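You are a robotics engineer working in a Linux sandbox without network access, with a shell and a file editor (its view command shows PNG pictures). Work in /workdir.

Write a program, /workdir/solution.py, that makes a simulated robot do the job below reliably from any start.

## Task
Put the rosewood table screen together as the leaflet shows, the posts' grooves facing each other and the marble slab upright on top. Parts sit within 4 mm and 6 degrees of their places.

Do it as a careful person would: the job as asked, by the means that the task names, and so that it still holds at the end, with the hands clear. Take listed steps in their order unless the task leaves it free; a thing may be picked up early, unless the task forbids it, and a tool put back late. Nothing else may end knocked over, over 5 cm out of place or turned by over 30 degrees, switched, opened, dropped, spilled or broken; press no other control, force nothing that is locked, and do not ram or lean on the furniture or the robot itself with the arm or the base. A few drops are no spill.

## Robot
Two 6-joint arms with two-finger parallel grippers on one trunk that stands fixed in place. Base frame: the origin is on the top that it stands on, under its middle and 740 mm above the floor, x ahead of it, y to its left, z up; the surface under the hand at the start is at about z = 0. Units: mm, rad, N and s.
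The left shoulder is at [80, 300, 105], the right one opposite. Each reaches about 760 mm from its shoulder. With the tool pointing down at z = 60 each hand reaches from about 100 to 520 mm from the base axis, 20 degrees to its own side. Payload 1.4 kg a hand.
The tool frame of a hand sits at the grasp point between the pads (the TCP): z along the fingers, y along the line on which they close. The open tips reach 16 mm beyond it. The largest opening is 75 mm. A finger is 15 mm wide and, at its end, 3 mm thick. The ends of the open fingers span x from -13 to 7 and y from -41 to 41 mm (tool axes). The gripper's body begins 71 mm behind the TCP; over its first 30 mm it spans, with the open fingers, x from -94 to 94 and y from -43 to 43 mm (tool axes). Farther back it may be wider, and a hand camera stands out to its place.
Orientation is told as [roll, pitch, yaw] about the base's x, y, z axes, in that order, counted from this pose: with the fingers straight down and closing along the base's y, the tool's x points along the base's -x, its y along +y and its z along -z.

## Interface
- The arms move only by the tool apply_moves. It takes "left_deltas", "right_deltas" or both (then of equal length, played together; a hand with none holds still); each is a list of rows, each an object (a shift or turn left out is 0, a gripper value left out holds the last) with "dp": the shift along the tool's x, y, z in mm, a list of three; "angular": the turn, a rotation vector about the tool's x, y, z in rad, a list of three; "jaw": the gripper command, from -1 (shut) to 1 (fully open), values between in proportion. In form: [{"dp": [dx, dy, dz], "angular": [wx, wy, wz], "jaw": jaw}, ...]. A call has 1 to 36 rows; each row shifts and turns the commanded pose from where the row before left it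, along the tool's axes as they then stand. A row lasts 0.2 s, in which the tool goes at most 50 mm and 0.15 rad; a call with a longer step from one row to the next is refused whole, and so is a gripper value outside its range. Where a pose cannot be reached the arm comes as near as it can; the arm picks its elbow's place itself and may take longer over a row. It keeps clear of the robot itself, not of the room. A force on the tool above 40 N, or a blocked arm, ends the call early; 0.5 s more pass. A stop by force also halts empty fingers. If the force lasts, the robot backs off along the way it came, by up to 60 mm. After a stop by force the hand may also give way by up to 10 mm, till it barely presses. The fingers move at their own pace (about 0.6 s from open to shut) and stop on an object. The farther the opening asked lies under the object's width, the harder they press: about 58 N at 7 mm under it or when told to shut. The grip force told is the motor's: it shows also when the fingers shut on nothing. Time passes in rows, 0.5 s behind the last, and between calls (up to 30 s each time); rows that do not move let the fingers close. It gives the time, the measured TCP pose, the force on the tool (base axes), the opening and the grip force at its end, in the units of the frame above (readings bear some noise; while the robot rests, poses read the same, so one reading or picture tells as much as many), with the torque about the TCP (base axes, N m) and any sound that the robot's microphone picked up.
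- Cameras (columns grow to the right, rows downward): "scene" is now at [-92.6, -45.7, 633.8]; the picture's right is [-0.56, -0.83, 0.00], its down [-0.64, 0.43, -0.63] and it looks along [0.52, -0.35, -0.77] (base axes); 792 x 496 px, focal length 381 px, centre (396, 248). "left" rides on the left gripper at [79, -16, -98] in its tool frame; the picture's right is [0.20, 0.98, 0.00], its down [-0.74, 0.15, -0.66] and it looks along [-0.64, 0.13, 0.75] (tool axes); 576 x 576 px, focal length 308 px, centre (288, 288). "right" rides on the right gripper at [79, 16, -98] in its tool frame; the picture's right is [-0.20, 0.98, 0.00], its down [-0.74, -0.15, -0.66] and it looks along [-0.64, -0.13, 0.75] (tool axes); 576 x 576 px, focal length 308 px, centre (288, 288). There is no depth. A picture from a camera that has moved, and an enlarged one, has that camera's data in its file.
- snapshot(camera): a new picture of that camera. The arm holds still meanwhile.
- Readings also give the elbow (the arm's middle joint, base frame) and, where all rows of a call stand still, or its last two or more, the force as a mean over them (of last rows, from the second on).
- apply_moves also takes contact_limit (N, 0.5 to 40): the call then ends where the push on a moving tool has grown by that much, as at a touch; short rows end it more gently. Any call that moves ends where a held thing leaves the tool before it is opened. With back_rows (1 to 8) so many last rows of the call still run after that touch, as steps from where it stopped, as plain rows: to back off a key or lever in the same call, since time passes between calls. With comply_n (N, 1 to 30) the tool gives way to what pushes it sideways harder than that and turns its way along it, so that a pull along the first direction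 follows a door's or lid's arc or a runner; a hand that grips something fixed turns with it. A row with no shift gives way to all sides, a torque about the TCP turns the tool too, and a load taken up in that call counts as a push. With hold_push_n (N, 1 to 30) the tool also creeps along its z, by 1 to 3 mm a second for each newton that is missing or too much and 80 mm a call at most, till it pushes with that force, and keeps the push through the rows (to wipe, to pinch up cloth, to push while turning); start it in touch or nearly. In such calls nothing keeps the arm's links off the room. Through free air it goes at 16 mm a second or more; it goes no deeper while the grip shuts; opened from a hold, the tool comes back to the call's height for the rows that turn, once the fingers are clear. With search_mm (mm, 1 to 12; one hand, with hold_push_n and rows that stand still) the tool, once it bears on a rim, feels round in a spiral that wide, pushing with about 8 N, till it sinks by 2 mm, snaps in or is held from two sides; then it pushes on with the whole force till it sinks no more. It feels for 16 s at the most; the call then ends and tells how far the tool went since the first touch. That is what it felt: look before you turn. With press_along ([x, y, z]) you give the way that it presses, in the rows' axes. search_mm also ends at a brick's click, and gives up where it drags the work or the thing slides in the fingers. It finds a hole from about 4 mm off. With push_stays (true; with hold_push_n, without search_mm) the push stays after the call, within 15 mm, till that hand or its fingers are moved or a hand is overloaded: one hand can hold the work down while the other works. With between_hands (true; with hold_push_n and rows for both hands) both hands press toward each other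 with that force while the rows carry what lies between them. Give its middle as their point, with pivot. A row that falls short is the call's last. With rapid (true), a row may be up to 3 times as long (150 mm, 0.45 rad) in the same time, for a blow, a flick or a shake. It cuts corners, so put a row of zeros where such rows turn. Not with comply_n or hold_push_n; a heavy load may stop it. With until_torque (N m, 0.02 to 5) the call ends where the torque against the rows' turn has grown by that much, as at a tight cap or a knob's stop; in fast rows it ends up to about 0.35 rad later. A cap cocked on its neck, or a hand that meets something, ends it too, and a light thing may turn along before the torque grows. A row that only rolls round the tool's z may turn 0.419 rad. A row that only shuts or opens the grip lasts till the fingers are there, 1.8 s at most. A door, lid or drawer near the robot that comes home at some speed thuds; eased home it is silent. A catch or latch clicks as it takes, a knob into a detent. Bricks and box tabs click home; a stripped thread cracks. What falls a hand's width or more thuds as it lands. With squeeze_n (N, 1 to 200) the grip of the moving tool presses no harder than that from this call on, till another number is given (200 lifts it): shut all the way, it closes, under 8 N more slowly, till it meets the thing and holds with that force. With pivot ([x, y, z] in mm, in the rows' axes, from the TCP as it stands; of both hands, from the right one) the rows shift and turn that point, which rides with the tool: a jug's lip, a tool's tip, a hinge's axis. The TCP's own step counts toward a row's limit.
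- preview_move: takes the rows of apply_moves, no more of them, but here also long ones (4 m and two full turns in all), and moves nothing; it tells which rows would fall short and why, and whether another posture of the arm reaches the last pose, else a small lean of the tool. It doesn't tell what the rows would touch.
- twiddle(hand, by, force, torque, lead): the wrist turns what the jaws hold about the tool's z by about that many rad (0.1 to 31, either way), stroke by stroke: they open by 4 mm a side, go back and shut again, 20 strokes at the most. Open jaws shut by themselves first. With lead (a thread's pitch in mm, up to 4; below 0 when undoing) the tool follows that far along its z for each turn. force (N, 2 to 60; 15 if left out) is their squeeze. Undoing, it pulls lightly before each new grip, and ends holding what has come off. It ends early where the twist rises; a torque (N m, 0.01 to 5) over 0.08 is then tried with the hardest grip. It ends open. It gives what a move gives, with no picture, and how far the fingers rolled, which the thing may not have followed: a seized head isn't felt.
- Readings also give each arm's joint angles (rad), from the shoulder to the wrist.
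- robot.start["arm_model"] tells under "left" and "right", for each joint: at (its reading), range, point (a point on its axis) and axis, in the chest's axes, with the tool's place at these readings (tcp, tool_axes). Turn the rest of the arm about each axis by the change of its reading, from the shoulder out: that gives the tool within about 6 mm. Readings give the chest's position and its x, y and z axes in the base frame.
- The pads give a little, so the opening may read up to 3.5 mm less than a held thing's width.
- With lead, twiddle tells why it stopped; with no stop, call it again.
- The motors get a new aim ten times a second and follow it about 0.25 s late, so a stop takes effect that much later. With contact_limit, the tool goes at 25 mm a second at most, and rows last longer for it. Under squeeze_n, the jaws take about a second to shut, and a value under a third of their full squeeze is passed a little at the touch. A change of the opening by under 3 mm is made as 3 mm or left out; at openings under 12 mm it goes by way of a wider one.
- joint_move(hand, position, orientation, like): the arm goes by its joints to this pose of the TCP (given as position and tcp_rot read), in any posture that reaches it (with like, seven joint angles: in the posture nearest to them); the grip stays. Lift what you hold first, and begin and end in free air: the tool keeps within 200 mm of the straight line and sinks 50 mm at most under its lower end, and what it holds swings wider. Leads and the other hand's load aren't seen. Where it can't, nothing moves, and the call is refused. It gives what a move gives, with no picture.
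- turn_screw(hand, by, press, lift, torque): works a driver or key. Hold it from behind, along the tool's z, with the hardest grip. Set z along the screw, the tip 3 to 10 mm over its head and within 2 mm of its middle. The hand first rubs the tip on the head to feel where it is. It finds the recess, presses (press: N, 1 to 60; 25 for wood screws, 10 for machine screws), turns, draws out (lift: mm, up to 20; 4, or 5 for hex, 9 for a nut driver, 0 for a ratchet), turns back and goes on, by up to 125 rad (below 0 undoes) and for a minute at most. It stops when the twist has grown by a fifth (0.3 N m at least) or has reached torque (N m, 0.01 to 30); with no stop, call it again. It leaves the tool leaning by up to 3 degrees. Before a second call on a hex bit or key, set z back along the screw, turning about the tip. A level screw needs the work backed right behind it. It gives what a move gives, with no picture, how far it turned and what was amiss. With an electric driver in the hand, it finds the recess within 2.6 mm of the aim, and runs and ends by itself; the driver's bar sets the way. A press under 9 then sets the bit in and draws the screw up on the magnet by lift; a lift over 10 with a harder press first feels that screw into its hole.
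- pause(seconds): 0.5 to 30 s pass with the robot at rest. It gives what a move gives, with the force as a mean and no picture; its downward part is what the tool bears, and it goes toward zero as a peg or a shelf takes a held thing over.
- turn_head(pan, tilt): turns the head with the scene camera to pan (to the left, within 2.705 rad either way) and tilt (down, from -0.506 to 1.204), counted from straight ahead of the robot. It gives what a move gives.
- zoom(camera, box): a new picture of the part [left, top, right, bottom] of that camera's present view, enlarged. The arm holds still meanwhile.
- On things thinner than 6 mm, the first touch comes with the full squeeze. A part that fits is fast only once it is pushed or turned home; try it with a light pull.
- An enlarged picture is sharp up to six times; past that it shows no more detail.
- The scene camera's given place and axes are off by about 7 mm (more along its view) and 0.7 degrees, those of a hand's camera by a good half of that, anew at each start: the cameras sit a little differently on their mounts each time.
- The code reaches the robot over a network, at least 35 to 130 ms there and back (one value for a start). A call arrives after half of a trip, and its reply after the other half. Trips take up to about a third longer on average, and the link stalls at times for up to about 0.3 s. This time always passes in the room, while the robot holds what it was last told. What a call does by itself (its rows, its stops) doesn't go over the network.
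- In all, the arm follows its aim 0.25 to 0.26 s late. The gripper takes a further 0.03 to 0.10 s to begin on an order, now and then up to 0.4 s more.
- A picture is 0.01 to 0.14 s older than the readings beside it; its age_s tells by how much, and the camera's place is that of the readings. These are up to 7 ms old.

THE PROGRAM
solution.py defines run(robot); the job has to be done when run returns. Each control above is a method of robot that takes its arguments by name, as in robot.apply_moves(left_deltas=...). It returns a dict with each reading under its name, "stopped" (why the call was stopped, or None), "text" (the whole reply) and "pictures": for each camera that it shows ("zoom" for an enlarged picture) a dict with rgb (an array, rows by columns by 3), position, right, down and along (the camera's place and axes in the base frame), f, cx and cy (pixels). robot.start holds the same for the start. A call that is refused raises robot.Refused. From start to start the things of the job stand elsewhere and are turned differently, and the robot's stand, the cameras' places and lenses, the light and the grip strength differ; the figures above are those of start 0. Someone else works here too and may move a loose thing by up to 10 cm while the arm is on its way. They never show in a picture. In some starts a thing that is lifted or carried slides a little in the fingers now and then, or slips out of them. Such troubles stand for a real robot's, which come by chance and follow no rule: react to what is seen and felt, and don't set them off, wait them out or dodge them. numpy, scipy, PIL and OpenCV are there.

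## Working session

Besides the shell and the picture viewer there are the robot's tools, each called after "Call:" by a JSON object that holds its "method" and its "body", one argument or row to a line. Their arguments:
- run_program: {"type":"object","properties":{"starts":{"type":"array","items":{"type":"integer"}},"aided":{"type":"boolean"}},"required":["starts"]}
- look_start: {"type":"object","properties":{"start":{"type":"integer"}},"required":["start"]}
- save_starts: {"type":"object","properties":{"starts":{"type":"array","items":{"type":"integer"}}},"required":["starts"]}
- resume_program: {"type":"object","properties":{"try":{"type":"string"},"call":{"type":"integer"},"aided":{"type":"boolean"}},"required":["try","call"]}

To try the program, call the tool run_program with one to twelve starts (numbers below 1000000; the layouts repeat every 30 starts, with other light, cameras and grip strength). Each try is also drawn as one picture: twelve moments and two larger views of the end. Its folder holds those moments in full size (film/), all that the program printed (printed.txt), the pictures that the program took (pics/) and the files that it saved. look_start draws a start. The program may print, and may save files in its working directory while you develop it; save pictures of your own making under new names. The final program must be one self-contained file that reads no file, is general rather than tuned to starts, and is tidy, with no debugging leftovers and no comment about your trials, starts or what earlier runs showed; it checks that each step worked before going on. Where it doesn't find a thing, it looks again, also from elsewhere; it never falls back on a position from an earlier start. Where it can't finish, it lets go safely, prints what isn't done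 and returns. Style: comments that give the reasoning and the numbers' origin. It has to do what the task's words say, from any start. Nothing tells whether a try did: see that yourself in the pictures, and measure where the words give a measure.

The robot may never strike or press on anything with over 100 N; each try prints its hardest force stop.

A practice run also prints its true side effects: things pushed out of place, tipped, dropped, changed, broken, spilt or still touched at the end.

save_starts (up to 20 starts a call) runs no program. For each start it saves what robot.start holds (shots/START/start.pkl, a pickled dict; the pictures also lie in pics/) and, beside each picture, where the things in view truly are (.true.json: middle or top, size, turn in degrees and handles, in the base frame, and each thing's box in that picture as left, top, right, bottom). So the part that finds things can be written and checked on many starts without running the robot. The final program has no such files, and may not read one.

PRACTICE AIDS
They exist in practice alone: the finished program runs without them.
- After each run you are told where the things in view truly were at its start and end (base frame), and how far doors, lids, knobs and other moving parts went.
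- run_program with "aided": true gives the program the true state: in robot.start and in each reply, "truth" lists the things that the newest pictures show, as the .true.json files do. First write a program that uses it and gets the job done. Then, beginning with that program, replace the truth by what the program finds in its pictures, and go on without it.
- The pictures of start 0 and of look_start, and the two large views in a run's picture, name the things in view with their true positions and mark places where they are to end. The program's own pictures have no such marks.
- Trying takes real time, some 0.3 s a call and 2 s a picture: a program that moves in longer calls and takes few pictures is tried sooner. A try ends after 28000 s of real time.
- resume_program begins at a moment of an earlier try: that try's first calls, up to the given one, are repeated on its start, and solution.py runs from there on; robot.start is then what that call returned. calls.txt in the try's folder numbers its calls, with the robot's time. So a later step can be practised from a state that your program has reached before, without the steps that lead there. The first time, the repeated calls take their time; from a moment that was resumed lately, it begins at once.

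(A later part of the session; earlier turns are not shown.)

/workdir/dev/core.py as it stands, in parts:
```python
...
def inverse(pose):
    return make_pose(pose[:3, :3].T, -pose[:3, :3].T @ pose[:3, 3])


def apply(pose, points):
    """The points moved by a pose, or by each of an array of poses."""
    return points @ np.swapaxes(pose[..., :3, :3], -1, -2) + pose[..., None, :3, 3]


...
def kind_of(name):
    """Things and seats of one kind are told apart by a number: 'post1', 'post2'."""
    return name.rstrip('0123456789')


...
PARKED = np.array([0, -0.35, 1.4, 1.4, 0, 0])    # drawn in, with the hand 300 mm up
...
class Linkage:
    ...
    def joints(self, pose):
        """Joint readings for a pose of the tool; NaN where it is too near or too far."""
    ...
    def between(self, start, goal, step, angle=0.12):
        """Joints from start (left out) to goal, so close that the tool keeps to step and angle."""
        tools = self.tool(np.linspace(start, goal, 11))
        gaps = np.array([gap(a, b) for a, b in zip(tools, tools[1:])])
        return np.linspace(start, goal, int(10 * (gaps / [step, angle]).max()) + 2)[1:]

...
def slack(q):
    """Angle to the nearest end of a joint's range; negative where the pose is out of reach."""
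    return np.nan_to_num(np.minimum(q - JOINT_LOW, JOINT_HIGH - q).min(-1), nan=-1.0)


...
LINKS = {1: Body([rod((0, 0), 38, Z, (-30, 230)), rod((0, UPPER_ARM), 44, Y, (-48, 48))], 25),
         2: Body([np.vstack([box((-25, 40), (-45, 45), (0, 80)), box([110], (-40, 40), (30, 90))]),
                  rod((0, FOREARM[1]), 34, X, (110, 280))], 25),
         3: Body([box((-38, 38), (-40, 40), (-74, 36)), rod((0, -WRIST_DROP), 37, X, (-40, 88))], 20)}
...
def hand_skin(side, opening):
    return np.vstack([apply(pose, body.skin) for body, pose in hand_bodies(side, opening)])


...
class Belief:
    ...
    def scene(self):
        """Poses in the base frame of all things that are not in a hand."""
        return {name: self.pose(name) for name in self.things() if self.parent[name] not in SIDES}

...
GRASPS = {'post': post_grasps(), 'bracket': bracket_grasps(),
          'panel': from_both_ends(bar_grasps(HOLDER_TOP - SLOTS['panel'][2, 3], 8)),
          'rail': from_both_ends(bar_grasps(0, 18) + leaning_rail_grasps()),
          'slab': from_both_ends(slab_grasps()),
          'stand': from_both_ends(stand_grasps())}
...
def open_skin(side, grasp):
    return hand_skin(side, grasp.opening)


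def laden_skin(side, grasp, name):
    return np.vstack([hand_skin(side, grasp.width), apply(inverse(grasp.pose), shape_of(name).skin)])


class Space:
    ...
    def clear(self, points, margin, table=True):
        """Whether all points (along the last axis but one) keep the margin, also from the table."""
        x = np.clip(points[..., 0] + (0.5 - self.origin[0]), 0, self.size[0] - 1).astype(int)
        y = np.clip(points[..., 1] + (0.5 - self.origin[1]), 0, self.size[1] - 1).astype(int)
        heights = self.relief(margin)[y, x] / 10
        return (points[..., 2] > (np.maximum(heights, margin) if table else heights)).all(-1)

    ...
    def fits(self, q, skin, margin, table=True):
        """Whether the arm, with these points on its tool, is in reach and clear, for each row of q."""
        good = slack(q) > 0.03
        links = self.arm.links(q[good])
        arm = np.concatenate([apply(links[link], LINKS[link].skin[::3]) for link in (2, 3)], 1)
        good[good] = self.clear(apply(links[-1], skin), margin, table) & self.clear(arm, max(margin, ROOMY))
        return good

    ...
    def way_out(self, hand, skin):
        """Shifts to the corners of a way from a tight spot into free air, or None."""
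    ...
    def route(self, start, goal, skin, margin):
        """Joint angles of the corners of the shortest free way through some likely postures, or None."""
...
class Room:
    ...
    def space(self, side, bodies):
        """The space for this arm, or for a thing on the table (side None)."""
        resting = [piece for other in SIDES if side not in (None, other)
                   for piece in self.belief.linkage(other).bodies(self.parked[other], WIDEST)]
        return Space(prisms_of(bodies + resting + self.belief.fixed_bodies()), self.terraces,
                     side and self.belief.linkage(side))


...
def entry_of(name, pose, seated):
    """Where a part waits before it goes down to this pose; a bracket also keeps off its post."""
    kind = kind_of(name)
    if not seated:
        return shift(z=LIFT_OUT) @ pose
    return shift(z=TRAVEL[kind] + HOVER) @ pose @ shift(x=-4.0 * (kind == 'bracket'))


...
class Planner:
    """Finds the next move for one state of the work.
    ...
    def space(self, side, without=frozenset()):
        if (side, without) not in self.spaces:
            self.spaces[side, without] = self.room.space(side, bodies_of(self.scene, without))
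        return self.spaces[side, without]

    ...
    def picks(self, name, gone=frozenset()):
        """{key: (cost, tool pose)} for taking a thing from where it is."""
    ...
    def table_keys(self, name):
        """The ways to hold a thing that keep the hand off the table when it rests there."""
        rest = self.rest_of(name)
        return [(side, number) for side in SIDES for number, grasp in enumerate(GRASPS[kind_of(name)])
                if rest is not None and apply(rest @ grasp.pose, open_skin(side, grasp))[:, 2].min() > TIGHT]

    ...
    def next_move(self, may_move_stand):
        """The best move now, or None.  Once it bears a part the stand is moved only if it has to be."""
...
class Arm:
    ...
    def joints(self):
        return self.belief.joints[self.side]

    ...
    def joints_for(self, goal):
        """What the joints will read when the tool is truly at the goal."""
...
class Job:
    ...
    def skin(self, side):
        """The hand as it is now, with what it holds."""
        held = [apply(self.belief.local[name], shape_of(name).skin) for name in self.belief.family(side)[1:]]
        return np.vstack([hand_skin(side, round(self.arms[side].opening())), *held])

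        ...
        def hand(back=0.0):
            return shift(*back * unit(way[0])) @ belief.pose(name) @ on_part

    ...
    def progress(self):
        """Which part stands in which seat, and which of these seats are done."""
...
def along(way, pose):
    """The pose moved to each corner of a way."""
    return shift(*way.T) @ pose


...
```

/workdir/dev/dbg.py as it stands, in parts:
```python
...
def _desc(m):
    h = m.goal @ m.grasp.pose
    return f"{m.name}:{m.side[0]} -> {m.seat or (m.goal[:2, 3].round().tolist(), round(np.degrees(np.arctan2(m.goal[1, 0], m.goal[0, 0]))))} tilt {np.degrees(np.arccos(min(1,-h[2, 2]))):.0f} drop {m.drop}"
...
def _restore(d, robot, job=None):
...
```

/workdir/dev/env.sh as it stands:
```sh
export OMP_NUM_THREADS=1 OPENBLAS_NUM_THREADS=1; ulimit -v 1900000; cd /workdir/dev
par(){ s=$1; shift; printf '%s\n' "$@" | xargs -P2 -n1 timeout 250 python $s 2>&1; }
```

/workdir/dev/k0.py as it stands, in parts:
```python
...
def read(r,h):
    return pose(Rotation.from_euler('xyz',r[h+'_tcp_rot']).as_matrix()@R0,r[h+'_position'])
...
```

```bash
cd /workdir/src; cat h_arm.py c_body.py
```

```text
# ---------------------------------------------------------------------------------------------
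# Moving an arm
# ---------------------------------------------------------------------------------------------

MOST_ROWS = 36
CREEP = 3.0            # mm a row; at this even pace the joints' friction stays the same
RUN_UP = 12.0          # mm of such motion after which the friction has settled
# N mm per rad, from pressing on the table.  The wrist is little more than a hinge.
STIFFNESS = np.array([80e3, 80e3, 80e3, 8e3, 8e3, 8e3])
# rad by which friction holds each joint short of its aim, and more for each N m that it bears;
# from moving the joints to and fro.
FRICTION = np.array([4, 3, 4, 5, 5, 5]) / 1000
FRICTION_PER_TORQUE = np.array([0, 1.2, 0.3, 0, 0, 0]) / 1000


class Arm:
    """Goals are true poses of the tool.  The aim sent to the motors differs from the goal by the
    believed error of the readings, and by a lead that makes up for friction and sag."""

    def __init__(self, robot, belief, side):
        self.robot, self.belief, self.side, self.nominal = robot, belief, side, NOMINAL[side]
        self.mirror = np.array([-1, 1, 1, 1, -1, -1]) if side == 'left' else np.ones(6)
        self.squeezing = False
        self.restart(robot.start)
        # At the start the fingertips are within some millimetres of where they are read.
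        belief.observe(None, side, self.aim, np.diag([1, 1, 1, 0, 0, 0]) / 4.0 ** 2)

    def reading(self, reply):
        rotation = Rotation.from_euler('xyz', reply[f'{self.side}_tcp_rot']).as_matrix()
        return make_pose(rotation, reply[f'{self.side}_position']) @ FINGERS_DOWN

    def restart(self, reply):
        """At the start and after a stop the robot aims at where the arm is."""
        self.aim = self.reading(reply)
        self.note(reply)
        self.goal, self.heading, self.lead = self.joints(), np.zeros(6), np.zeros(6)

    def note(self, reply):
        """Take in a reply.  Joint and tool readings bear separate noise, so both are used."""
        told = np.array(reply[f'{self.side}_joint angles'])
        told = self.mirror * np.r_[told[[0, 1, 3, 4]], np.pi / 2 - told[5], -told[6]]
        solved = self.nominal.joints(self.reading(reply))
        self.note_joints(told if np.isnan(solved).any() else (told + solved) / 2,
                         reply[f'{self.side}_gripper_width'])

    def note_joints(self, joints, opening):
        self.belief.read_arm(self.side, joints, self.nominal.joints(self.aim), opening)

    def pose(self):
        return self.belief.pose(self.side)

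    def joints(self):
        return self.belief.joints[self.side]

    def opening(self):
        return self.belief.opening[self.side]

    def check(self, reply):
        if reply['stopped']:
            self.restart(reply)
            raise Trouble(f"the {self.side} arm was {reply['stopped']}")
        self.note(reply)

    def play(self, rows):
        self.check(self.robot.apply_moves(**{f'{self.side}_deltas': rows}))

    def anchor(self):
        """Rows only add to the robot's own aim, which is not told; a joint move sets it outright."""
        q = self.goal * self.mirror
        with contextlib.suppress(self.robot.Refused):
            self.check(self.robot.joint_move(
                hand=self.side, position=self.aim[:3, 3].tolist(),
                orientation=Rotation.from_matrix((self.aim @ FINGERS_DOWN)[:3, :3]).as_euler('xyz').tolist(),
                like=[q[0], q[1], 0.0, q[2], q[3], np.pi / 2 - q[4], -q[5]]))

    def set_opening(self, opening):
        self.squeezing = opening == 0
        self.play([{'jaw': 2 * opening / WIDEST - 1}])

    def bracing(self, q, newtons, point):
        """The lead with which this point of the tool pushes straight up, without moving."""
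        links = self.nominal.links(q)
        point = links[-1][:3] @ [*point, 1]
        return newtons / STIFFNESS * [np.cross(link[:3, axis], point - link[:3, 3])[2]
                                      for link, axis in zip(links, JOINT_AXES)]

    def follow(self, way, push=0.0, point=(0, 0, 0)):
        """Lead the joints through these readings, one to a row, and push a point of the tool down."""
        aims = [self.aim]
        for q in way:
            # Friction changes sides as soon as a joint turns back.
            self.heading, self.goal = np.clip(self.heading + (q - self.goal) / 0.002, -1, 1), q
            friction = FRICTION + FRICTION_PER_TORQUE * np.abs(self.belief.torques(self.side, q))
            q = (q + self.lead + friction * self.heading
                 + self.bracing(q, *self.belief.load[self.side]) - self.bracing(q, push, point))
            aim = self.nominal.tool(np.clip(q, JOINT_LOW + 0.005, JOINT_HIGH - 0.005))
            aims.extend(straight(aims[-1], aim, 45.0, 0.145))
        motions = [untwist(inverse(a) @ b).tolist() for a, b in zip(aims, aims[1:])]
        for first in range(0, len(motions), MOST_ROWS):
            self.aim = aims[:first + MOST_ROWS + 1][-1]
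            self.play([{'dp': motion[:3], 'angular': motion[3:]} for motion in motions[first:first + MOST_ROWS]])

    def joints_for(self, goal):
        """What the joints will read when the tool is truly at the goal."""
        q = self.joints()
        for _ in range(2):
            q = self.belief.linkage(self.side, q).joints(goal)
            if slack(q) < -0.02:
                raise Trouble(f'a pose is out of reach of the {self.side} arm')
        return q

    def line(self, goals, step=CREEP, push=0.0, point=(0, 0, 0)):
        """Go straight to one goal or through several, at this many mm a row, pushing a point down."""
        corners = [self.goal, *map(self.joints_for, np.reshape(goals, (-1, 4, 4)))]
        way = []
        for a, b in zip(corners, corners[1:]):
            poses = straight(self.nominal.tool(a), self.nominal.tool(b), step, step / 100)
            way += [*self.nominal.joints(poses[:-1]), b]
        self.follow([q for q in way if np.isfinite(q).all()], push, point)

    def swing(self, corners):
        """Go through these joint readings, all joints evenly; only for free air."""
        self.lead = np.zeros(6)
        for corner in corners:
            self.follow(self.nominal.between(self.goal, corner, 30))
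        self.anchor()

    def rear(self):
        """Raise the hand by some 40 mm with the shoulder alone, which is always within reach."""
        self.follow(self.nominal.between(self.goal, self.goal - [0, 0.12, 0, 0, 0, 0], 8))

    def travel(self, space, q, skin, margins):
        """Go round the obstacles to these joint angles, keeping the widest margin that allows it."""
        for margin in margins:
            corners = space.route(self.joints(), q, skin, margin)
            if corners:
                self.swing(corners)
                return True
        return False

    def miss(self, goal, point=(0, 0, 0)):
        """From where this point of the tool is, to where it should be."""
        return (goal - self.pose())[:3] @ [*point, 1]

    def learn(self, goal, share=1.0):
        """Add a share of what the joints fall short of the goal to the lead."""
        self.lead = np.clip(self.lead + share * (self.joints_for(goal) - self.joints()), -0.06, 0.06)

    def settle(self, goal, back, tolerance, point=(0, 0, 0)):
        """Come to the goal from the direction `back`, until the point is true across that direction.

        Friction is known only roughly.  Arriving just as the arm will go on makes what is left of
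        it repeat, so that the lead can take it out.  Every move also scatters by up to 1 mm, so
        later rounds count for less.
        """
        for share in (1.0, 0.7, 0.5, 0.5):
            self.line([shift(*RUN_UP * unit(back)) @ goal, goal])
            miss = self.miss(goal, point)
            close = np.linalg.norm(np.cross(miss, unit(back))) < tolerance and np.linalg.norm(miss) < 2 * tolerance
            self.learn(goal, 0.5 if close else share)
            if close:
                return


# ---------------------------------------------------------------------------------------------
# The robot's body.  Link lengths and joint ranges are those of robot.start["arm_model"]; the
# angles here are counted as yaw, shoulder, elbow, wrist pitch, wrist side and roll.
# ---------------------------------------------------------------------------------------------

SIDES = ('right', 'left')
WIDEST = 75.0
JOINT_LOW = np.array([-2.58, -1.536, 0.035, -1.536, -1.536, -2.059])
JOINT_HIGH = np.array([2.58, 2.059, 3.054, 1.536, 1.536, 2.059])
JOINT_AXES = (Z, Y, Y, Y, X, Z)
SHOULDER, UPPER_ARM, FOREARM, WRIST_DROP = (20.0, 105.0), 264.0, (245.0, 60.0), 74.0
WRIST_TO_TCP = np.array([44.0, 0, 166.25])
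PARKED = np.array([0, -0.35, 1.4, 1.4, 0, 0])    # drawn in, with the hand 300 mm up
FINGERS_DOWN = turn(Y, np.pi)    # the tool's orientation at roll, pitch and yaw 0


class Linkage:
    """An arm's kinematics, given where its base stands and what its joint readings are off by.

    Joint readings `q` and poses may also be arrays of them.
    """

    def __init__(self, side, base, offsets=0.0):
        self.side, self.base, self.offsets = side, base, offsets

    def links(self, q):
        """Poses of turret, upper arm, forearm, the three wrist links and the tool."""
        q = q + self.offsets
        turret = self.base @ turn(Z, q[..., 0])
        upper = turret @ shift(SHOULDER[0], 0, SHOULDER[1]) @ turn(Y, q[..., 1])
        fore = upper @ shift(z=UPPER_ARM) @ turn(Y, q[..., 2] - np.pi / 2)
        pitch = fore @ shift(FOREARM[0], 0, FOREARM[1]) @ turn(Y, q[..., 3] - np.pi / 2)
        sway = pitch @ shift(z=-WRIST_DROP) @ turn(X, q[..., 4])
        roll = sway @ turn(Z, q[..., 5])
        return turret, upper, fore, pitch, sway, roll, roll @ FINGERS_DOWN @ shift(*WRIST_TO_TCP)

    def tool(self, q):
        return self.links(q)[-1]

    def joints(self, pose):
        """Joint readings for a pose of the tool; NaN where it is too near or too far."""
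        pose = inverse(self.base) @ pose
        rotation = pose[..., :3, :3]
        x, y, z = np.moveaxis(pose[..., :3, 3] - rotation @ WRIST_TO_TCP, -1, 0)
        yaw = np.arctan2(y, x)
        cos, sin = np.cos(yaw)[..., None], np.sin(yaw)[..., None]
        outward = cos * rotation[..., 0, :] + sin * rotation[..., 1, :]
        sideways = cos * rotation[..., 1, :] - sin * rotation[..., 0, :]
        sway = np.arcsin(np.clip(sideways[..., 2], -1, 1))
        pitch = np.arctan2(-outward[..., 2], -rotation[..., 2, 2])
        roll = np.arctan2(-sideways[..., 0], sideways[..., 1])
        out = np.hypot(x, y) - SHOULDER[0] + WRIST_DROP * np.sin(pitch)
        up = z - SHOULDER[1] + WRIST_DROP * np.cos(pitch)
        fore, span = np.hypot(*FOREARM), np.hypot(out, up)
        # Nearly stretched, or with the wrist close to the turret's axis, the arm is hard to steer.
        span = np.where((span < 0.985 * (UPPER_ARM + fore)) & (np.hypot(x, y) > 110), span, np.nan)
        at_shoulder = np.clip((UPPER_ARM ** 2 + span ** 2 - fore ** 2) / (2 * UPPER_ARM * span), -1, 1)
        at_elbow = np.clip((UPPER_ARM ** 2 + fore ** 2 - span ** 2) / (2 * UPPER_ARM * fore), -1, 1)
        shoulder = np.arctan2(out, up) - np.arccos(at_shoulder)
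        elbow = np.pi - np.arccos(at_elbow) + np.arctan2(FOREARM[1], FOREARM[0])
        return np.stack([yaw, shoulder, elbow, pitch + np.pi - shoulder - elbow, sway, roll], -1) - self.offsets

    def between(self, start, goal, step, angle=0.12):
        """Joints from start (left out) to goal, so close that the tool keeps to step and angle."""
        tools = self.tool(np.linspace(start, goal, 11))
        gaps = np.array([gap(a, b) for a, b in zip(tools, tools[1:])])
        return np.linspace(start, goal, int(10 * (gaps / [step, angle]).max()) + 2)[1:]

    def bodies(self, q, opening):
        """The moving bodies with their poses in the base frame."""
        links = self.links(q)
        return ([(body, links[-1] @ pose) for body, pose in hand_bodies(self.side, opening)]
                + [(body, links[link]) for link, body in LINKS.items()])


NOMINAL = {'right': Linkage('right', shift(60, -300)), 'left': Linkage('left', shift(60, 300))}


def slack(q):
    """Angle to the nearest end of a joint's range; negative where the pose is out of reach."""
    return np.nan_to_num(np.minimum(q - JOINT_LOW, JOINT_HIGH - q).min(-1), nan=-1.0)


def leaning(azimuth, tilt, roll=0):
    """Tool whose fingers point down and, by the tilt, toward the azimuth (all in degrees).

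    With roll 0 the camera is on the side opposite the azimuth: the low side, if tilt > 0.
    """
    return turn(Z, azimuth * DEG) @ turn(Y, -tilt * DEG) @ FINGERS_DOWN @ turn(Z, roll * DEG)


def finger_body(sign):
    """A finger in the tool frame, shut; from sections (z, x of the sloping back edge, thickness)."""
    pieces = (((17, -13, 3), (-10, -40, 9), (-28, -58, 16)),
              ((-28, -58, 16), (-44, -80, 32), (-50, -95, 33), (-60, -95, 33)))
    return Body([np.vstack([box((back, 6), (0, sign * thick), [z]) for z, back, thick in sections])
                 for sections in pieces], 5)


def camera_body(y):
    stalk = np.vstack([box([-20], (-4, 4), (-121, -111)), box([84], (y - 5, y + 5), (-109, -99))])
    return Body([stalk, rod((85, -105), 14.5, Y, (y - 12, y + 12))], 6)


# Outlines of the hand and the links, measured in pictures and rounded outward.
FINGERS = {sign: finger_body(sign) for sign in (1, -1)}
PALM = Body([box((-95, 6), (-43, 43), (-75, -55)), box((-95, -70), (-14, 14), (-100, -75)),
             rod((-44, 0), 32, Z, (-190, -75))], 8)
CAMERAS = {'right': camera_body(17.5), 'left': camera_body(-17.5)}
TURRET = Body([rod((0, 0), 50, Z, (0, 140)), box((-32, 42), (-102, 102), (0, 8))], 30)
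TRUNK = Body([rod((-5, 0), 58, Z, (0, 40)), rod((-15, 0), 45, Z, (0, 300))], 30)
LINKS = {1: Body([rod((0, 0), 38, Z, (-30, 230)), rod((0, UPPER_ARM), 44, Y, (-48, 48))], 25),
         2: Body([np.vstack([box((-25, 40), (-45, 45), (0, 80)), box([110], (-40, 40), (30, 90))]),
                  rod((0, FOREARM[1]), 34, X, (110, 280))], 25),
         3: Body([box((-38, 38), (-40, 40), (-74, 36)), rod((0, -WRIST_DROP), 37, X, (-40, 88))], 20)}


def hand_bodies(side, opening):
    """The bodies of a hand with their poses in the tool frame."""
    return ([(finger, shift(y=sign * opening / 2)) for sign, finger in FINGERS.items()]
            + [(PALM, np.eye(4)), (CAMERAS[side], np.eye(4))])


@functools.lru_cache(None)
def hand_skin(side, opening):
    return np.vstack([apply(pose, body.skin) for body, pose in hand_bodies(side, opening)])
```

```bash
cd /workdir/dev; . ./env.sh; ls; cat t10.py; cat t5.py; ls ../runs/026_start45 | head -30
```

```text
b1.py
b2.py
build.py
c1.py
c2.py
c3.py
c4.py
c5.py
c6.py
c7.py
c8.py
c9.py
core.py
dbg.py
dbgx.py
e1.py
e2.py
e3.py
e4.py
ed.py
env.sh
f1.py
f2.py
f3.py
f4.py
hold.pkl
k0.py
kin0.py
lay.py
lg
m0.py
m1.py
o1.py
o2.py
off.py
ov.py
pl.py
rp.py
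rubs.py
so.py
src_bak1
src_bak2
src_bak3
src_bak4
src_bak5
sweep8.pkl
t1.py
t10.py
t11.py
t12.py
t13.py
t14.py
t15.py
t16.py
t2.py
t3.py
t4.py
t5.out
t5.py
t6.py
t7.py
t8.py
t9.py
u.py
v0.py
x1.py
x_fric.py
x_stiff.py
from t5 import *
s,it=map(int,sys.argv[1:3])
pl=play(s,it)
print({n:(T[:2,3].round().tolist(),round(np.degrees(np.arctan2(T[1,0],T[0,0])))) for n,T in pl.scene.items() if n not in pl.assembly or n=='stand'})
for seat in pl.next_seats[:1]:
  for name in pl.parts_for(seat):
    pk=pl.picks(name)
    for key,(c,h) in pk.items():
        side,grasp=key[0],GRASPS[kind_of(name)][key[1]]
        lifted = entry_of(name, h @ inverse(grasp.pose), False) @ grasp.pose
        print(name,key,round(c,1),h[:3,3].round(),h[:3,2].round(2),'open',pl.space(side).way_out(h,open_skin(side,grasp)),'laden',pl.space(side,frozenset([name])).way_out(lifted,laden_skin(side,grasp,name)), key in pl.table_keys(name))
    o,w=pl.options_for(seat,list(pl.standing));print(name,len(pk),len(o))
import time,sys
from core import *
import k0,pickle;from lay import *
def world(s,seed=0):
    r=pickle.load(open(f'/workdir/shots/{s}/start.pkl','rb'));P=poses(s)
    if 'post2' not in P: P['post2']=shift(280,-430,0)@turn(Z,1.5)@RESTS['post'][0]
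    if 'leaflet1' not in P:
        c=P['stand'][:2,3];P['leaflet1']=shift({19:385,7:500,16:480,12:450,22:440}.get(s,470),c[1])@turn(Z,-np.pi/2)
    q={h:NOMINAL[h].joints(k0.read(r,h)) for h in SIDES};parked={h:np.r_[q[h][0],PARKED[1:]] for h in SIDES}
    reach=np.vstack([apply(T,b.corners) for h in SIDES for qq in (q[h],parked[h]) for b,T in NOMINAL[h].bodies(qq,75)])
    room=Room(Belief(),parked,reach);room.widen(P)
    return P,room
def desc(m):
    g=m.grasp.pose;h=m.goal@g;return f"{m.name}:{m.side[0]}"+(f">({m.goal[0,3]:.0f},{m.goal[1,3]:.0f},{np.degrees(np.arctan2(m.goal[1,0],m.goal[0,0])):.0f})" if not m.seat else '')+f"t{np.degrees(np.arccos(min(1,-h[2,2]))):.0f}"+(f"d{m.drop}" if m.drop else '')
def play(s,stop=99):
    P,room=world(s);standing={};filled=set();out=[];t=time.time();n=0
    for it in range(22):
        if len(filled)==9: break
        pl=Planner(room,P,standing,filled,[])
        if it==stop: return pl
        m=pl.next_move(n<4)
        if m is None: out.append(f'STUCK{it}');break
        out.append(desc(m))
        if m.name=='stand': P=pl.moved('stand',m.goal).scene;n+=1
        else:
            P={**P,m.name:m.goal}
            if m.seat:
                standing[m.seat]=m.name;L=inverse(P['stand'])@m.goal
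                if min(gap(L,SEATS[m.seat]@y)[1] for y in SYMMETRIES[kind_of(m.name)])<.1: filled.add(m.seat)
    import resource;print(s,'%.0fs %dMB'%(time.time()-t,resource.getrusage(0).ru_maxrss/1e3),len(out),' '.join(out).replace('bracket','b').replace('post','p').replace('stand','S'),flush=True)
    return pl
if __name__=='__main__':
  for s in map(int,sys.argv[1:]): play(s)
calls.txt
film
film.png
log.txt
obs.pkl
ov.pkl
pics
printed.txt
solution.py
state_117.pkl
state_138.pkl
state_174.pkl
state_207.pkl
state_245.pkl
state_26.pkl
state_287.pkl
state_309.pkl
state_339.pkl
state_377.pkl
state_44.pkl
state_68.pkl
state_92.pkl
```

```bash
cd /workdir/dev; . ./env.sh; cat rp.py | head -30; cat > st.py <<'EOF'
"""load a saved state offline: from st import *; job=load('026_start45',377)"""
import sys,pickle,io,contextlib,os,time
_cwd=os.getcwd(); os.makedirs('/tmp/stw',exist_ok=True); os.chdir('/tmp/stw')
exec(open('/workdir/dev/core.py').read()+open('/workdir/dev/dbg.py').read())
os.chdir(_cwd)
print=_print
def load(run,call):
    j=_restore(pickle.load(open(f'/workdir/runs/{run}/state_{call}.pkl','rb')),None)
    j.__dict__.setdefault('truings',0)
    return j
def planner(j):
    standing,filled=j.progress()
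    return Planner(j.room,j.belief.scene(),standing,filled,j.failed)
EOF
cat > d1.py <<'EOF'
from st import *
j=load('026_start45',377);pl=planner(j);m=pl.next_move(True);print(_desc(m) if 0 else m.name,m.side,m.ways,m.hand.round(1))
arm=j.arms['left'];sp=j.space('left');skin=hand_skin('left',20)
q=arm.joints_for(along(m.ways[0],m.hand)[-1]);print(q.round(2),arm.joints().round(2))
for mg in (18,12,6): print(mg,sp.fits(np.array([q,arm.joints()]),skin,mg),sp.route(arm.joints(),q,skin,mg))
links=sp.arm.links(q)
for l in (2,3): print(l,[sp.clear(apply(links[l],LINKS[l].skin[::3]),mg) for mg in (2,6,12,18,20)])
print([sp.clear(apply(links[-1],skin),mg) for mg in (2,6,12,18,20)])
sp2=pl.space('left');q2=sp2.arm.joints(along(m.ways[0],m.hand)[-1]);print(q2.round(3),q.round(3),sp2.fits(q2[None],skin,18),slack(q),slack(q2))
EOF
python d1.py
```

```text
import json,cv2,glob,pickle,numpy as np
def pic(f):
    d=json.load(open(f[:-4]+'.json'));d['rgb']=cv2.imread(f)[...,::-1];return d
def rundir(n): return glob.glob(f'/workdir/runs/{int(n):03d}_*')[0]
bracket2 left [array([[21.5,  5.6, 33.3]]), array([[25.8,  6.7, 39.9]]), array([[0., 0., 8.]]), array([[ 0.,  0., 40.]])] [[  1.    0.3   0.  134.3]
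 [  0.3  -1.    0.   29.4]
 [  0.   -0.   -1.   87.7]
 [  0.    0.    0.    1. ]]
[-1.4  0.   1.8  1.3 -0.  -1.5] [-0.  -0.3  1.4  1.4 -0.  -0. ]
18 [ True  True] None
12 [ True  True] None
6 [ True  True] None
2 [np.True_, np.True_, np.True_, np.True_, np.True_]
3 [np.True_, np.True_, np.True_, np.True_, np.True_]
[np.True_, np.True_, np.True_, np.True_, np.False_]
[-1.4  0.   1.8  1.3 -0.  -1.5] [-1.4  0.   1.8  1.3 -0.  -1.5] [ True] 0.23502786876821524 0.2397440385113252
```

```bash
cd /workdir/dev; . ./env.sh; cat >> d1.py <<'EOF'
np.set_printoptions(precision=2)
start=arm.joints();print(start)
for via in ([np.r_[q[0],PARKED[1:]]],[]):
  a=start
  for b in via+[q]:
    way=sp.arm.between(a,b,12);links=sp.arm.links(way)
    print('leg',b,'\n hand',''.join('.' if x else 'X' for x in sp.clear(apply(links[-1],skin),6)),*['\n l%d   '%l+''.join('.' if x else 'X' for x in sp.clear(apply(links[l],LINKS[l].skin[::3]),18)) for l in (2,3)],'\n slack',slack(way).min())
    bad=~sp.clear(apply(links[-1],skin),6)
    if bad.any():
        P=apply(links[-1][bad.argmax()],skin);print(P[~sp.clear(P[:,None],6)][:3])
    for l in (2,3):
      bad=~sp.clear(apply(links[l],LINKS[l].skin[::3]),18)
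      if bad.any():
        P=apply(links[l][bad.argmax()],LINKS[l].skin[::3]);print(l,P[~sp.clear(P[:,None],18)][:3])
    a=b
print(j.room.limits, {n:T[:3,3] for n,T in j.belief.scene().items()})
EOF
python d1.py | tail -n +12; cat ../src/d_belief.py
```

```text
[-1.4  0.   1.8  1.3 -0.  -1.5] [-1.4  0.   1.8  1.3 -0.  -1.5] [ True] 0.23502786876821524 0.2397440385113252
[-0.01 -0.35  1.4   1.4  -0.   -0.  ]
leg [-1.37 -0.35  1.4   1.4   0.    0.  ] 
 hand ........................... 
 l2   .....XXXXXXXXXXXXXXXXXXXXXX 
 l3   ........................... 
 slack 0.13144714074798625
2 [[-50.06 382.3  407.23]]
leg [-1.37  0.02  1.8   1.3  -0.02 -1.46] 
 hand .................. 
 l2   XXX............... 
 l3   .................. 
 slack 0.1415015482649009
2 [[ 78.68 425.71 414.86]
 [ -7.62 398.62 407.86]]
leg [-1.37  0.02  1.8   1.3  -0.02 -1.46] 
 hand .........................XXXXXXX.... 
 l2   .................................... 
 l3   .................................... 
 slack 0.13415413738762894
[[209.02  73.21 175.82]
 [214.27  70.16 176.84]
 [213.49  76.11 170.54]]
[[ 633.16   -0.45]
 [ 620.22   64.6 ]
 [ 559.49  341.71]
 [ 552.98  351.44]
 [ 513.74  388.04]
 [ 504.    394.54]
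 [ 492.52  396.82]
 [ 333.34  398.21]
 [ 326.96  398.26]
 [ 249.17  398.92]
 [ -54.08  378.96]
 [ -71.63  376.1 ]
 [ -83.11  373.82]
 [ -92.85  367.32]
 [ -99.35  357.59]
 [-127.06  222.61]
 [-140.    157.55]
 [-184.26 -176.98]
 [-171.32 -242.04]
 [-127.06 -365.06]
 [ -90.21 -420.21]
 [ 143.62 -593.59]
 [ 198.77 -630.44]
 [ 217.75 -636.73]
 [ 282.81 -649.67]
 [ 347.87 -636.73]
 [ 503.37 -576.77]
 [ 558.52 -539.92]
 [ 595.37 -484.77]
 [ 608.31 -419.72]] {'holder': array([164.7 ,  58.05,  -0.05]), 'bracket1': array([ 223.33, -176.62,   27.79]), 'bracket2': array([123.27,  26.55,  20.64]), 'bracket3': array([113.17,  65.25,  20.68]), 'bracket4': array([103.08, 103.96,  20.72]), 'panel': array([164.69,  58.04,   5.95]), 'slab': array([209.59,  69.75,   6.05]), 'leaflet1': array([ 450.85, -210.1 ,    0.19]), 'rail': array([310.38, -38.89,  -0.35]), 'post1': array([ 220.27, -147.78,   27.72]), 'post2': array([ 375.46, -131.59,   27.81]), 'stand': array([ 297.87, -139.69,    0.11])}
# ---------------------------------------------------------------------------------------------
# What is believed: where things are, and how the robot's readings err
# ---------------------------------------------------------------------------------------------

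# A joint's true angle is its reading plus these terms.  Each row gives the spread, in degrees,
# for the six joints; the sizes come from fitting the terms to many views of a thing at rest.
JOINT_TERMS = DEG * np.array([
    [0.6, 0.6, 0.8, 2.2, 1.8, 1.8],           # a fixed offset
    [0.0, 0.05, 0.08, 0.3, 0.3, 0.3],         # bending, per N m of the weight's torque
    [0.0, 0.15, 0.0, 0.15, 0.15, 0.1],        # play, taken up on the side of that torque
    [0.07, 0.05, 0.05, 0.07, 0.07, 0.15],     # play, taken up by the last motion
    [0.1, 0.1, 0.15, 0.25, 0.2, 0.15],        # per rad away from the working posture
    [0.1, 0.07, 0.09, 0.15, 0.12, 0.15]])     # the rest, which holds only near one posture
USUAL_BENDING = DEG * np.array([0, 0.04, 0.14, 0.45, 0, 0])
WORKING_POSTURE = np.array([0, 0.3, 1.6, 0.8, 0, 0])
REST_RANGE = 0.6       # rad of joint motion over which that rest is forgotten
# Rough weights in N: (link, weight, place in the link's frame).
LINK_WEIGHTS = ((1, 13.7, (0, 0, 132)), (2, 9.8, (122, 0, 30)), (3, 4.4, (0, 0, -74)),
                (4, 3.9, (0, 0, -30)), (6, 5.9, (-39, 0, -81)))
NO_LOAD = (0.0, (0, 0, 0))    # weight of a held thing, and its place in the tool frame


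def spread(shifts, degrees):
    """Covariance of a twist from standard deviations along and about the axes."""
    return np.diag(np.r_[np.ones(3) * shifts, np.ones(3) * degrees * DEG] ** 2)


def on_table(name, pose, millimetres, degrees):
    """Covariance, in its own frame, of a thing that can only shift and turn on the table."""
    into = adjoint(make_pose(pose[:3, :3].T, shape_of(name).centre))
    return into @ spread([millimetres, millimetres, 0.1], np.array([0.05, 0.05, degrees])) @ into.T


class Belief:
    """An error-state Kalman filter over a tree of frames.

    Cameras and things are nodes with a pose relative to a parent: the base (None), a hand, the
    head, the holder or the stand.  A hand's pose follows from its arm's base, the joint readings
    and the error terms above.  One fit of a thing in a picture corrects everything on the way between the two.
    """

    def __init__(self):
        self.cov = np.zeros((0, 0))
        self.slots, self.parent, self.local = {}, {}, {}
        self.terms, self.joints, self.lag, self.opening, self.load = {}, {}, {}, {}, {}
        for side in SIDES:
            self.reset(side, np.diag(JOINT_TERMS.ravel() ** 2))
            self.terms[side] = np.zeros(JOINT_TERMS.shape)
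            self.terms[side][1] = USUAL_BENDING
            self.lag[side], self.load[side] = np.zeros(6), NO_LOAD
            # An arm's base was found up to 17 mm and 1 degree from where the readings have it.
            self.put(f'{side} base', None, NOMINAL[side].base, spread([12, 12, 5], np.array([0.4, 0.8, 0.2])))

    def reset(self, name, cov):
        """Forget how the name's error was tied to the others, and give it this covariance."""
        if name not in self.slots:
            self.slots[name] = slice(len(self.cov), len(self.cov) + len(cov))
            self.cov = np.pad(self.cov, (0, len(cov)))
        slot = self.slots[name]
        self.cov[slot], self.cov[:, slot] = 0, 0
        self.cov[slot, slot] = cov

    def put(self, name, parent, pose, cov):
        self.parent[name], self.local[name] = parent, pose
        self.reset(name, cov)

    def hand_over(self, name, side, grasp):
        """Tie a thing to the hand that has gripped it: the pads centre it and square it up."""
        pose, rates = self.relative(side, name)
        free, slot = np.diag([1, 0, 1, 0, 1, 0]), self.slots[name]
        self.parent[name], self.local[name] = side, twist(free @ untwist(pose @ grasp)) @ inverse(grasp)
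        rates = adjoint(grasp) @ free @ adjoint(pose) @ rates
        self.cov[slot] = rates @ self.cov
        self.cov[:, slot] = self.cov @ rates.T
        self.loosen(name, adjoint(grasp) @ spread(0.4, np.array([1.0, 0.6, 1.0])) @ adjoint(grasp).T)

    def drop(self, name):
        for member in self.family(name):
            del self.parent[member], self.local[member]

    def loosen(self, name, cov):
        self.cov[self.slots[name], self.slots[name]] += cov

    def things(self):
        return [name for name in self.parent if kind_of(name) in SHAPES]

    def family(self, name):
        return [name] + [other for other in self.things() if self.parent[other] == name]

    def scene(self):
        """Poses in the base frame of all things that are not in a hand."""
        return {name: self.pose(name) for name in self.things() if self.parent[name] not in SIDES}

    def read_arm(self, side, joints, aimed, opening):
        """Take in new readings of an arm, and the joint angles that it was aimed at."""
        moved = np.linalg.norm(joints - self.joints.get(side, joints))
        keep = np.exp(-moved / REST_RANGE)
        rest = slice(self.slots[side].stop - 6, self.slots[side].stop)
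        self.terms[side][-1] *= keep
        self.cov[rest] *= keep
        self.cov[:, rest] *= keep
        self.cov[rest, rest] += (1 - keep ** 2) * np.diag(JOINT_TERMS[-1] ** 2)
        self.joints[side], self.opening[side] = joints, opening
        self.lag[side] = np.tanh(np.nan_to_num(aimed - joints) / 0.004)

    def torques(self, side, q):
        """N m with which the weights turn each joint at these readings."""
        links, torque = NOMINAL[side].links(q), np.zeros(6)
        for link, weight, place in (*LINK_WEIGHTS, (6, *self.load[side])):
            point = links[link][:3] @ [*place, 1]
            for joint in range(min(link + 1, 6)):
                arm, axis = point - links[joint][:3, 3], links[joint][:3, JOINT_AXES[joint]]
                torque[joint] += weight * (arm[0] * axis[1] - arm[1] * axis[0]) / 1000
        return torque

    def factors(self, side, q):
        """What each error term is multiplied by at these joint readings."""
        torque = self.torques(side, q)
        return np.array([np.ones(6), torque, np.tanh(torque / 0.04), self.lag[side],
                         q - WORKING_POSTURE, np.ones(6)])

    def linkage(self, side, near=WORKING_POSTURE):
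        """The arm's true kinematics near a posture."""
        return Linkage(side, self.local[f'{side} base'], (self.terms[side] * self.factors(side, near)).sum(0))

    def frame(self, name):
        """Pose in the base frame, and its twist there for each error of the state."""
        if name is None:
            return np.eye(4), np.zeros((6, len(self.cov)))
        if name in SIDES:
            q, rates = self.joints[name], self.frame(f'{name} base')[1]
            factors, links = self.factors(name, q), self.linkage(name, q).links(q)
            axes = np.array([adjoint(link)[:, 3 + axis] for link, axis in zip(links, JOINT_AXES)]).T
            rates[:, self.slots[name]] = np.hstack([axes * row for row in factors])
            return links[-1], rates
        pose, rates = self.frame(self.parent[name])
        pose = pose @ self.local[name]
        rates[:, self.slots[name]] = adjoint(pose)
        return pose, rates

    def pose(self, name):
        if name is None:
            return np.eye(4)
        if name in SIDES:
            return self.linkage(name, self.joints[name]).tool(self.joints[name])
        return self.pose(self.parent[name]) @ self.local[name]

    def relative(self, observer, name):
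        """The name's pose as seen from the observer, and its own-frame twist for each error."""
        (near, near_rates), (far, far_rates) = self.frame(observer), self.frame(name)
        return inverse(near) @ far, adjoint(inverse(far)) @ (far_rates - near_rates)

    def doubt(self, observer, name):
        """Covariance of that relative pose."""
        rates = self.relative(observer, name)[1]
        return rates @ self.cov @ rates.T

    def observe(self, observer, name, measured, information):
        """Iterated Kalman update with a measured relative pose and its information matrix."""
        applied = np.zeros(len(self.cov))
        for _ in range(3):
            pose, rates = self.relative(observer, name)
            linked = self.cov @ rates.T
            gain = linked @ np.linalg.solve(np.eye(6) + information @ rates @ linked, information)
            step = gain @ (untwist(inverse(pose) @ measured) + rates @ applied) - applied
            applied += step
            for node in self.parent:
                self.local[node] = self.local[node] @ twist(step[self.slots[node]])
            for side in SIDES:
                self.terms[side] += step[self.slots[side]].reshape(JOINT_TERMS.shape)
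        self.cov -= gain @ linked.T
        self.cov = (self.cov + self.cov.T) / 2

    def bodies(self):
        """Name, body and pose of everything that can stand in a camera's way."""
        found = [(name, shape_of(name), self.pose(name)) for name in self.things()]
        for side in SIDES:
            q = self.joints[side]
            found += [(side, *piece) for piece in self.linkage(side, q).bodies(q, self.opening[side])]
        return found + [('trunk', *piece) for piece in self.fixed_bodies()]

    def fixed_bodies(self):
        return [(TRUNK, np.eye(4))] + [(TURRET, self.local[f'{side} base']) for side in SIDES]
```

```bash
cd /workdir/dev; . ./env.sh; cp -r ../src src_bak6; ls ../runs/026_start40 | grep state | sort -t_ -k2 -n | tail -4; cat > d2.py <<'EOF'
from st import *
j=load('026_start40',int(sys.argv[1]));pl=planner(j)
print(j.room.limits.round().tolist())
name='rail'
print(pl.scene[name].round(1), j.belief.local['right base'][:3,3])
pk=pl.picks(name)
for key,(c,h) in pk.items():
    side,grasp=key[0],GRASPS[kind_of(name)][key[1]]
    lifted = entry_of(name, h @ inverse(grasp.pose), False) @ grasp.pose
    print(name,key,round(c,1),h[:3,3].round(),h[:3,2].round(2),'open',pl.space(side).way_out(h,open_skin(side,grasp)),'laden',pl.space(side,frozenset([name])).way_out(lifted,laden_skin(side,grasp,name)), key in pl.table_keys(name))
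EOF
python d2.py $(ls ../runs/026_start40 | grep state | sort -t_ -k2 -n | tail -1 | tr -dc 0-9) | cut -c1-250
```

```text
state_601.pkl
state_608.pkl
state_611.pkl
state_614.pkl
[[835.0, 265.0], [834.0, 401.0], [834.0, 401.0], [822.0, 466.0], [785.0, 522.0], [780.0, 527.0], [725.0, 564.0], [724.0, 564.0], [659.0, 577.0], [651.0, 577.0], [30.0, 470.0], [-35.0, 457.0], [-90.0, 420.0], [-127.0, 365.0], [-140.0, 300.0], [-140.0,
[[ -0.   -1.    0.  655.7]
 [  1.   -0.   -0.  333.2]
 [  0.    0.    1.    0. ]
 [  0.    0.    0.    1. ]] [  57.6 -298.7   -1.4]
```

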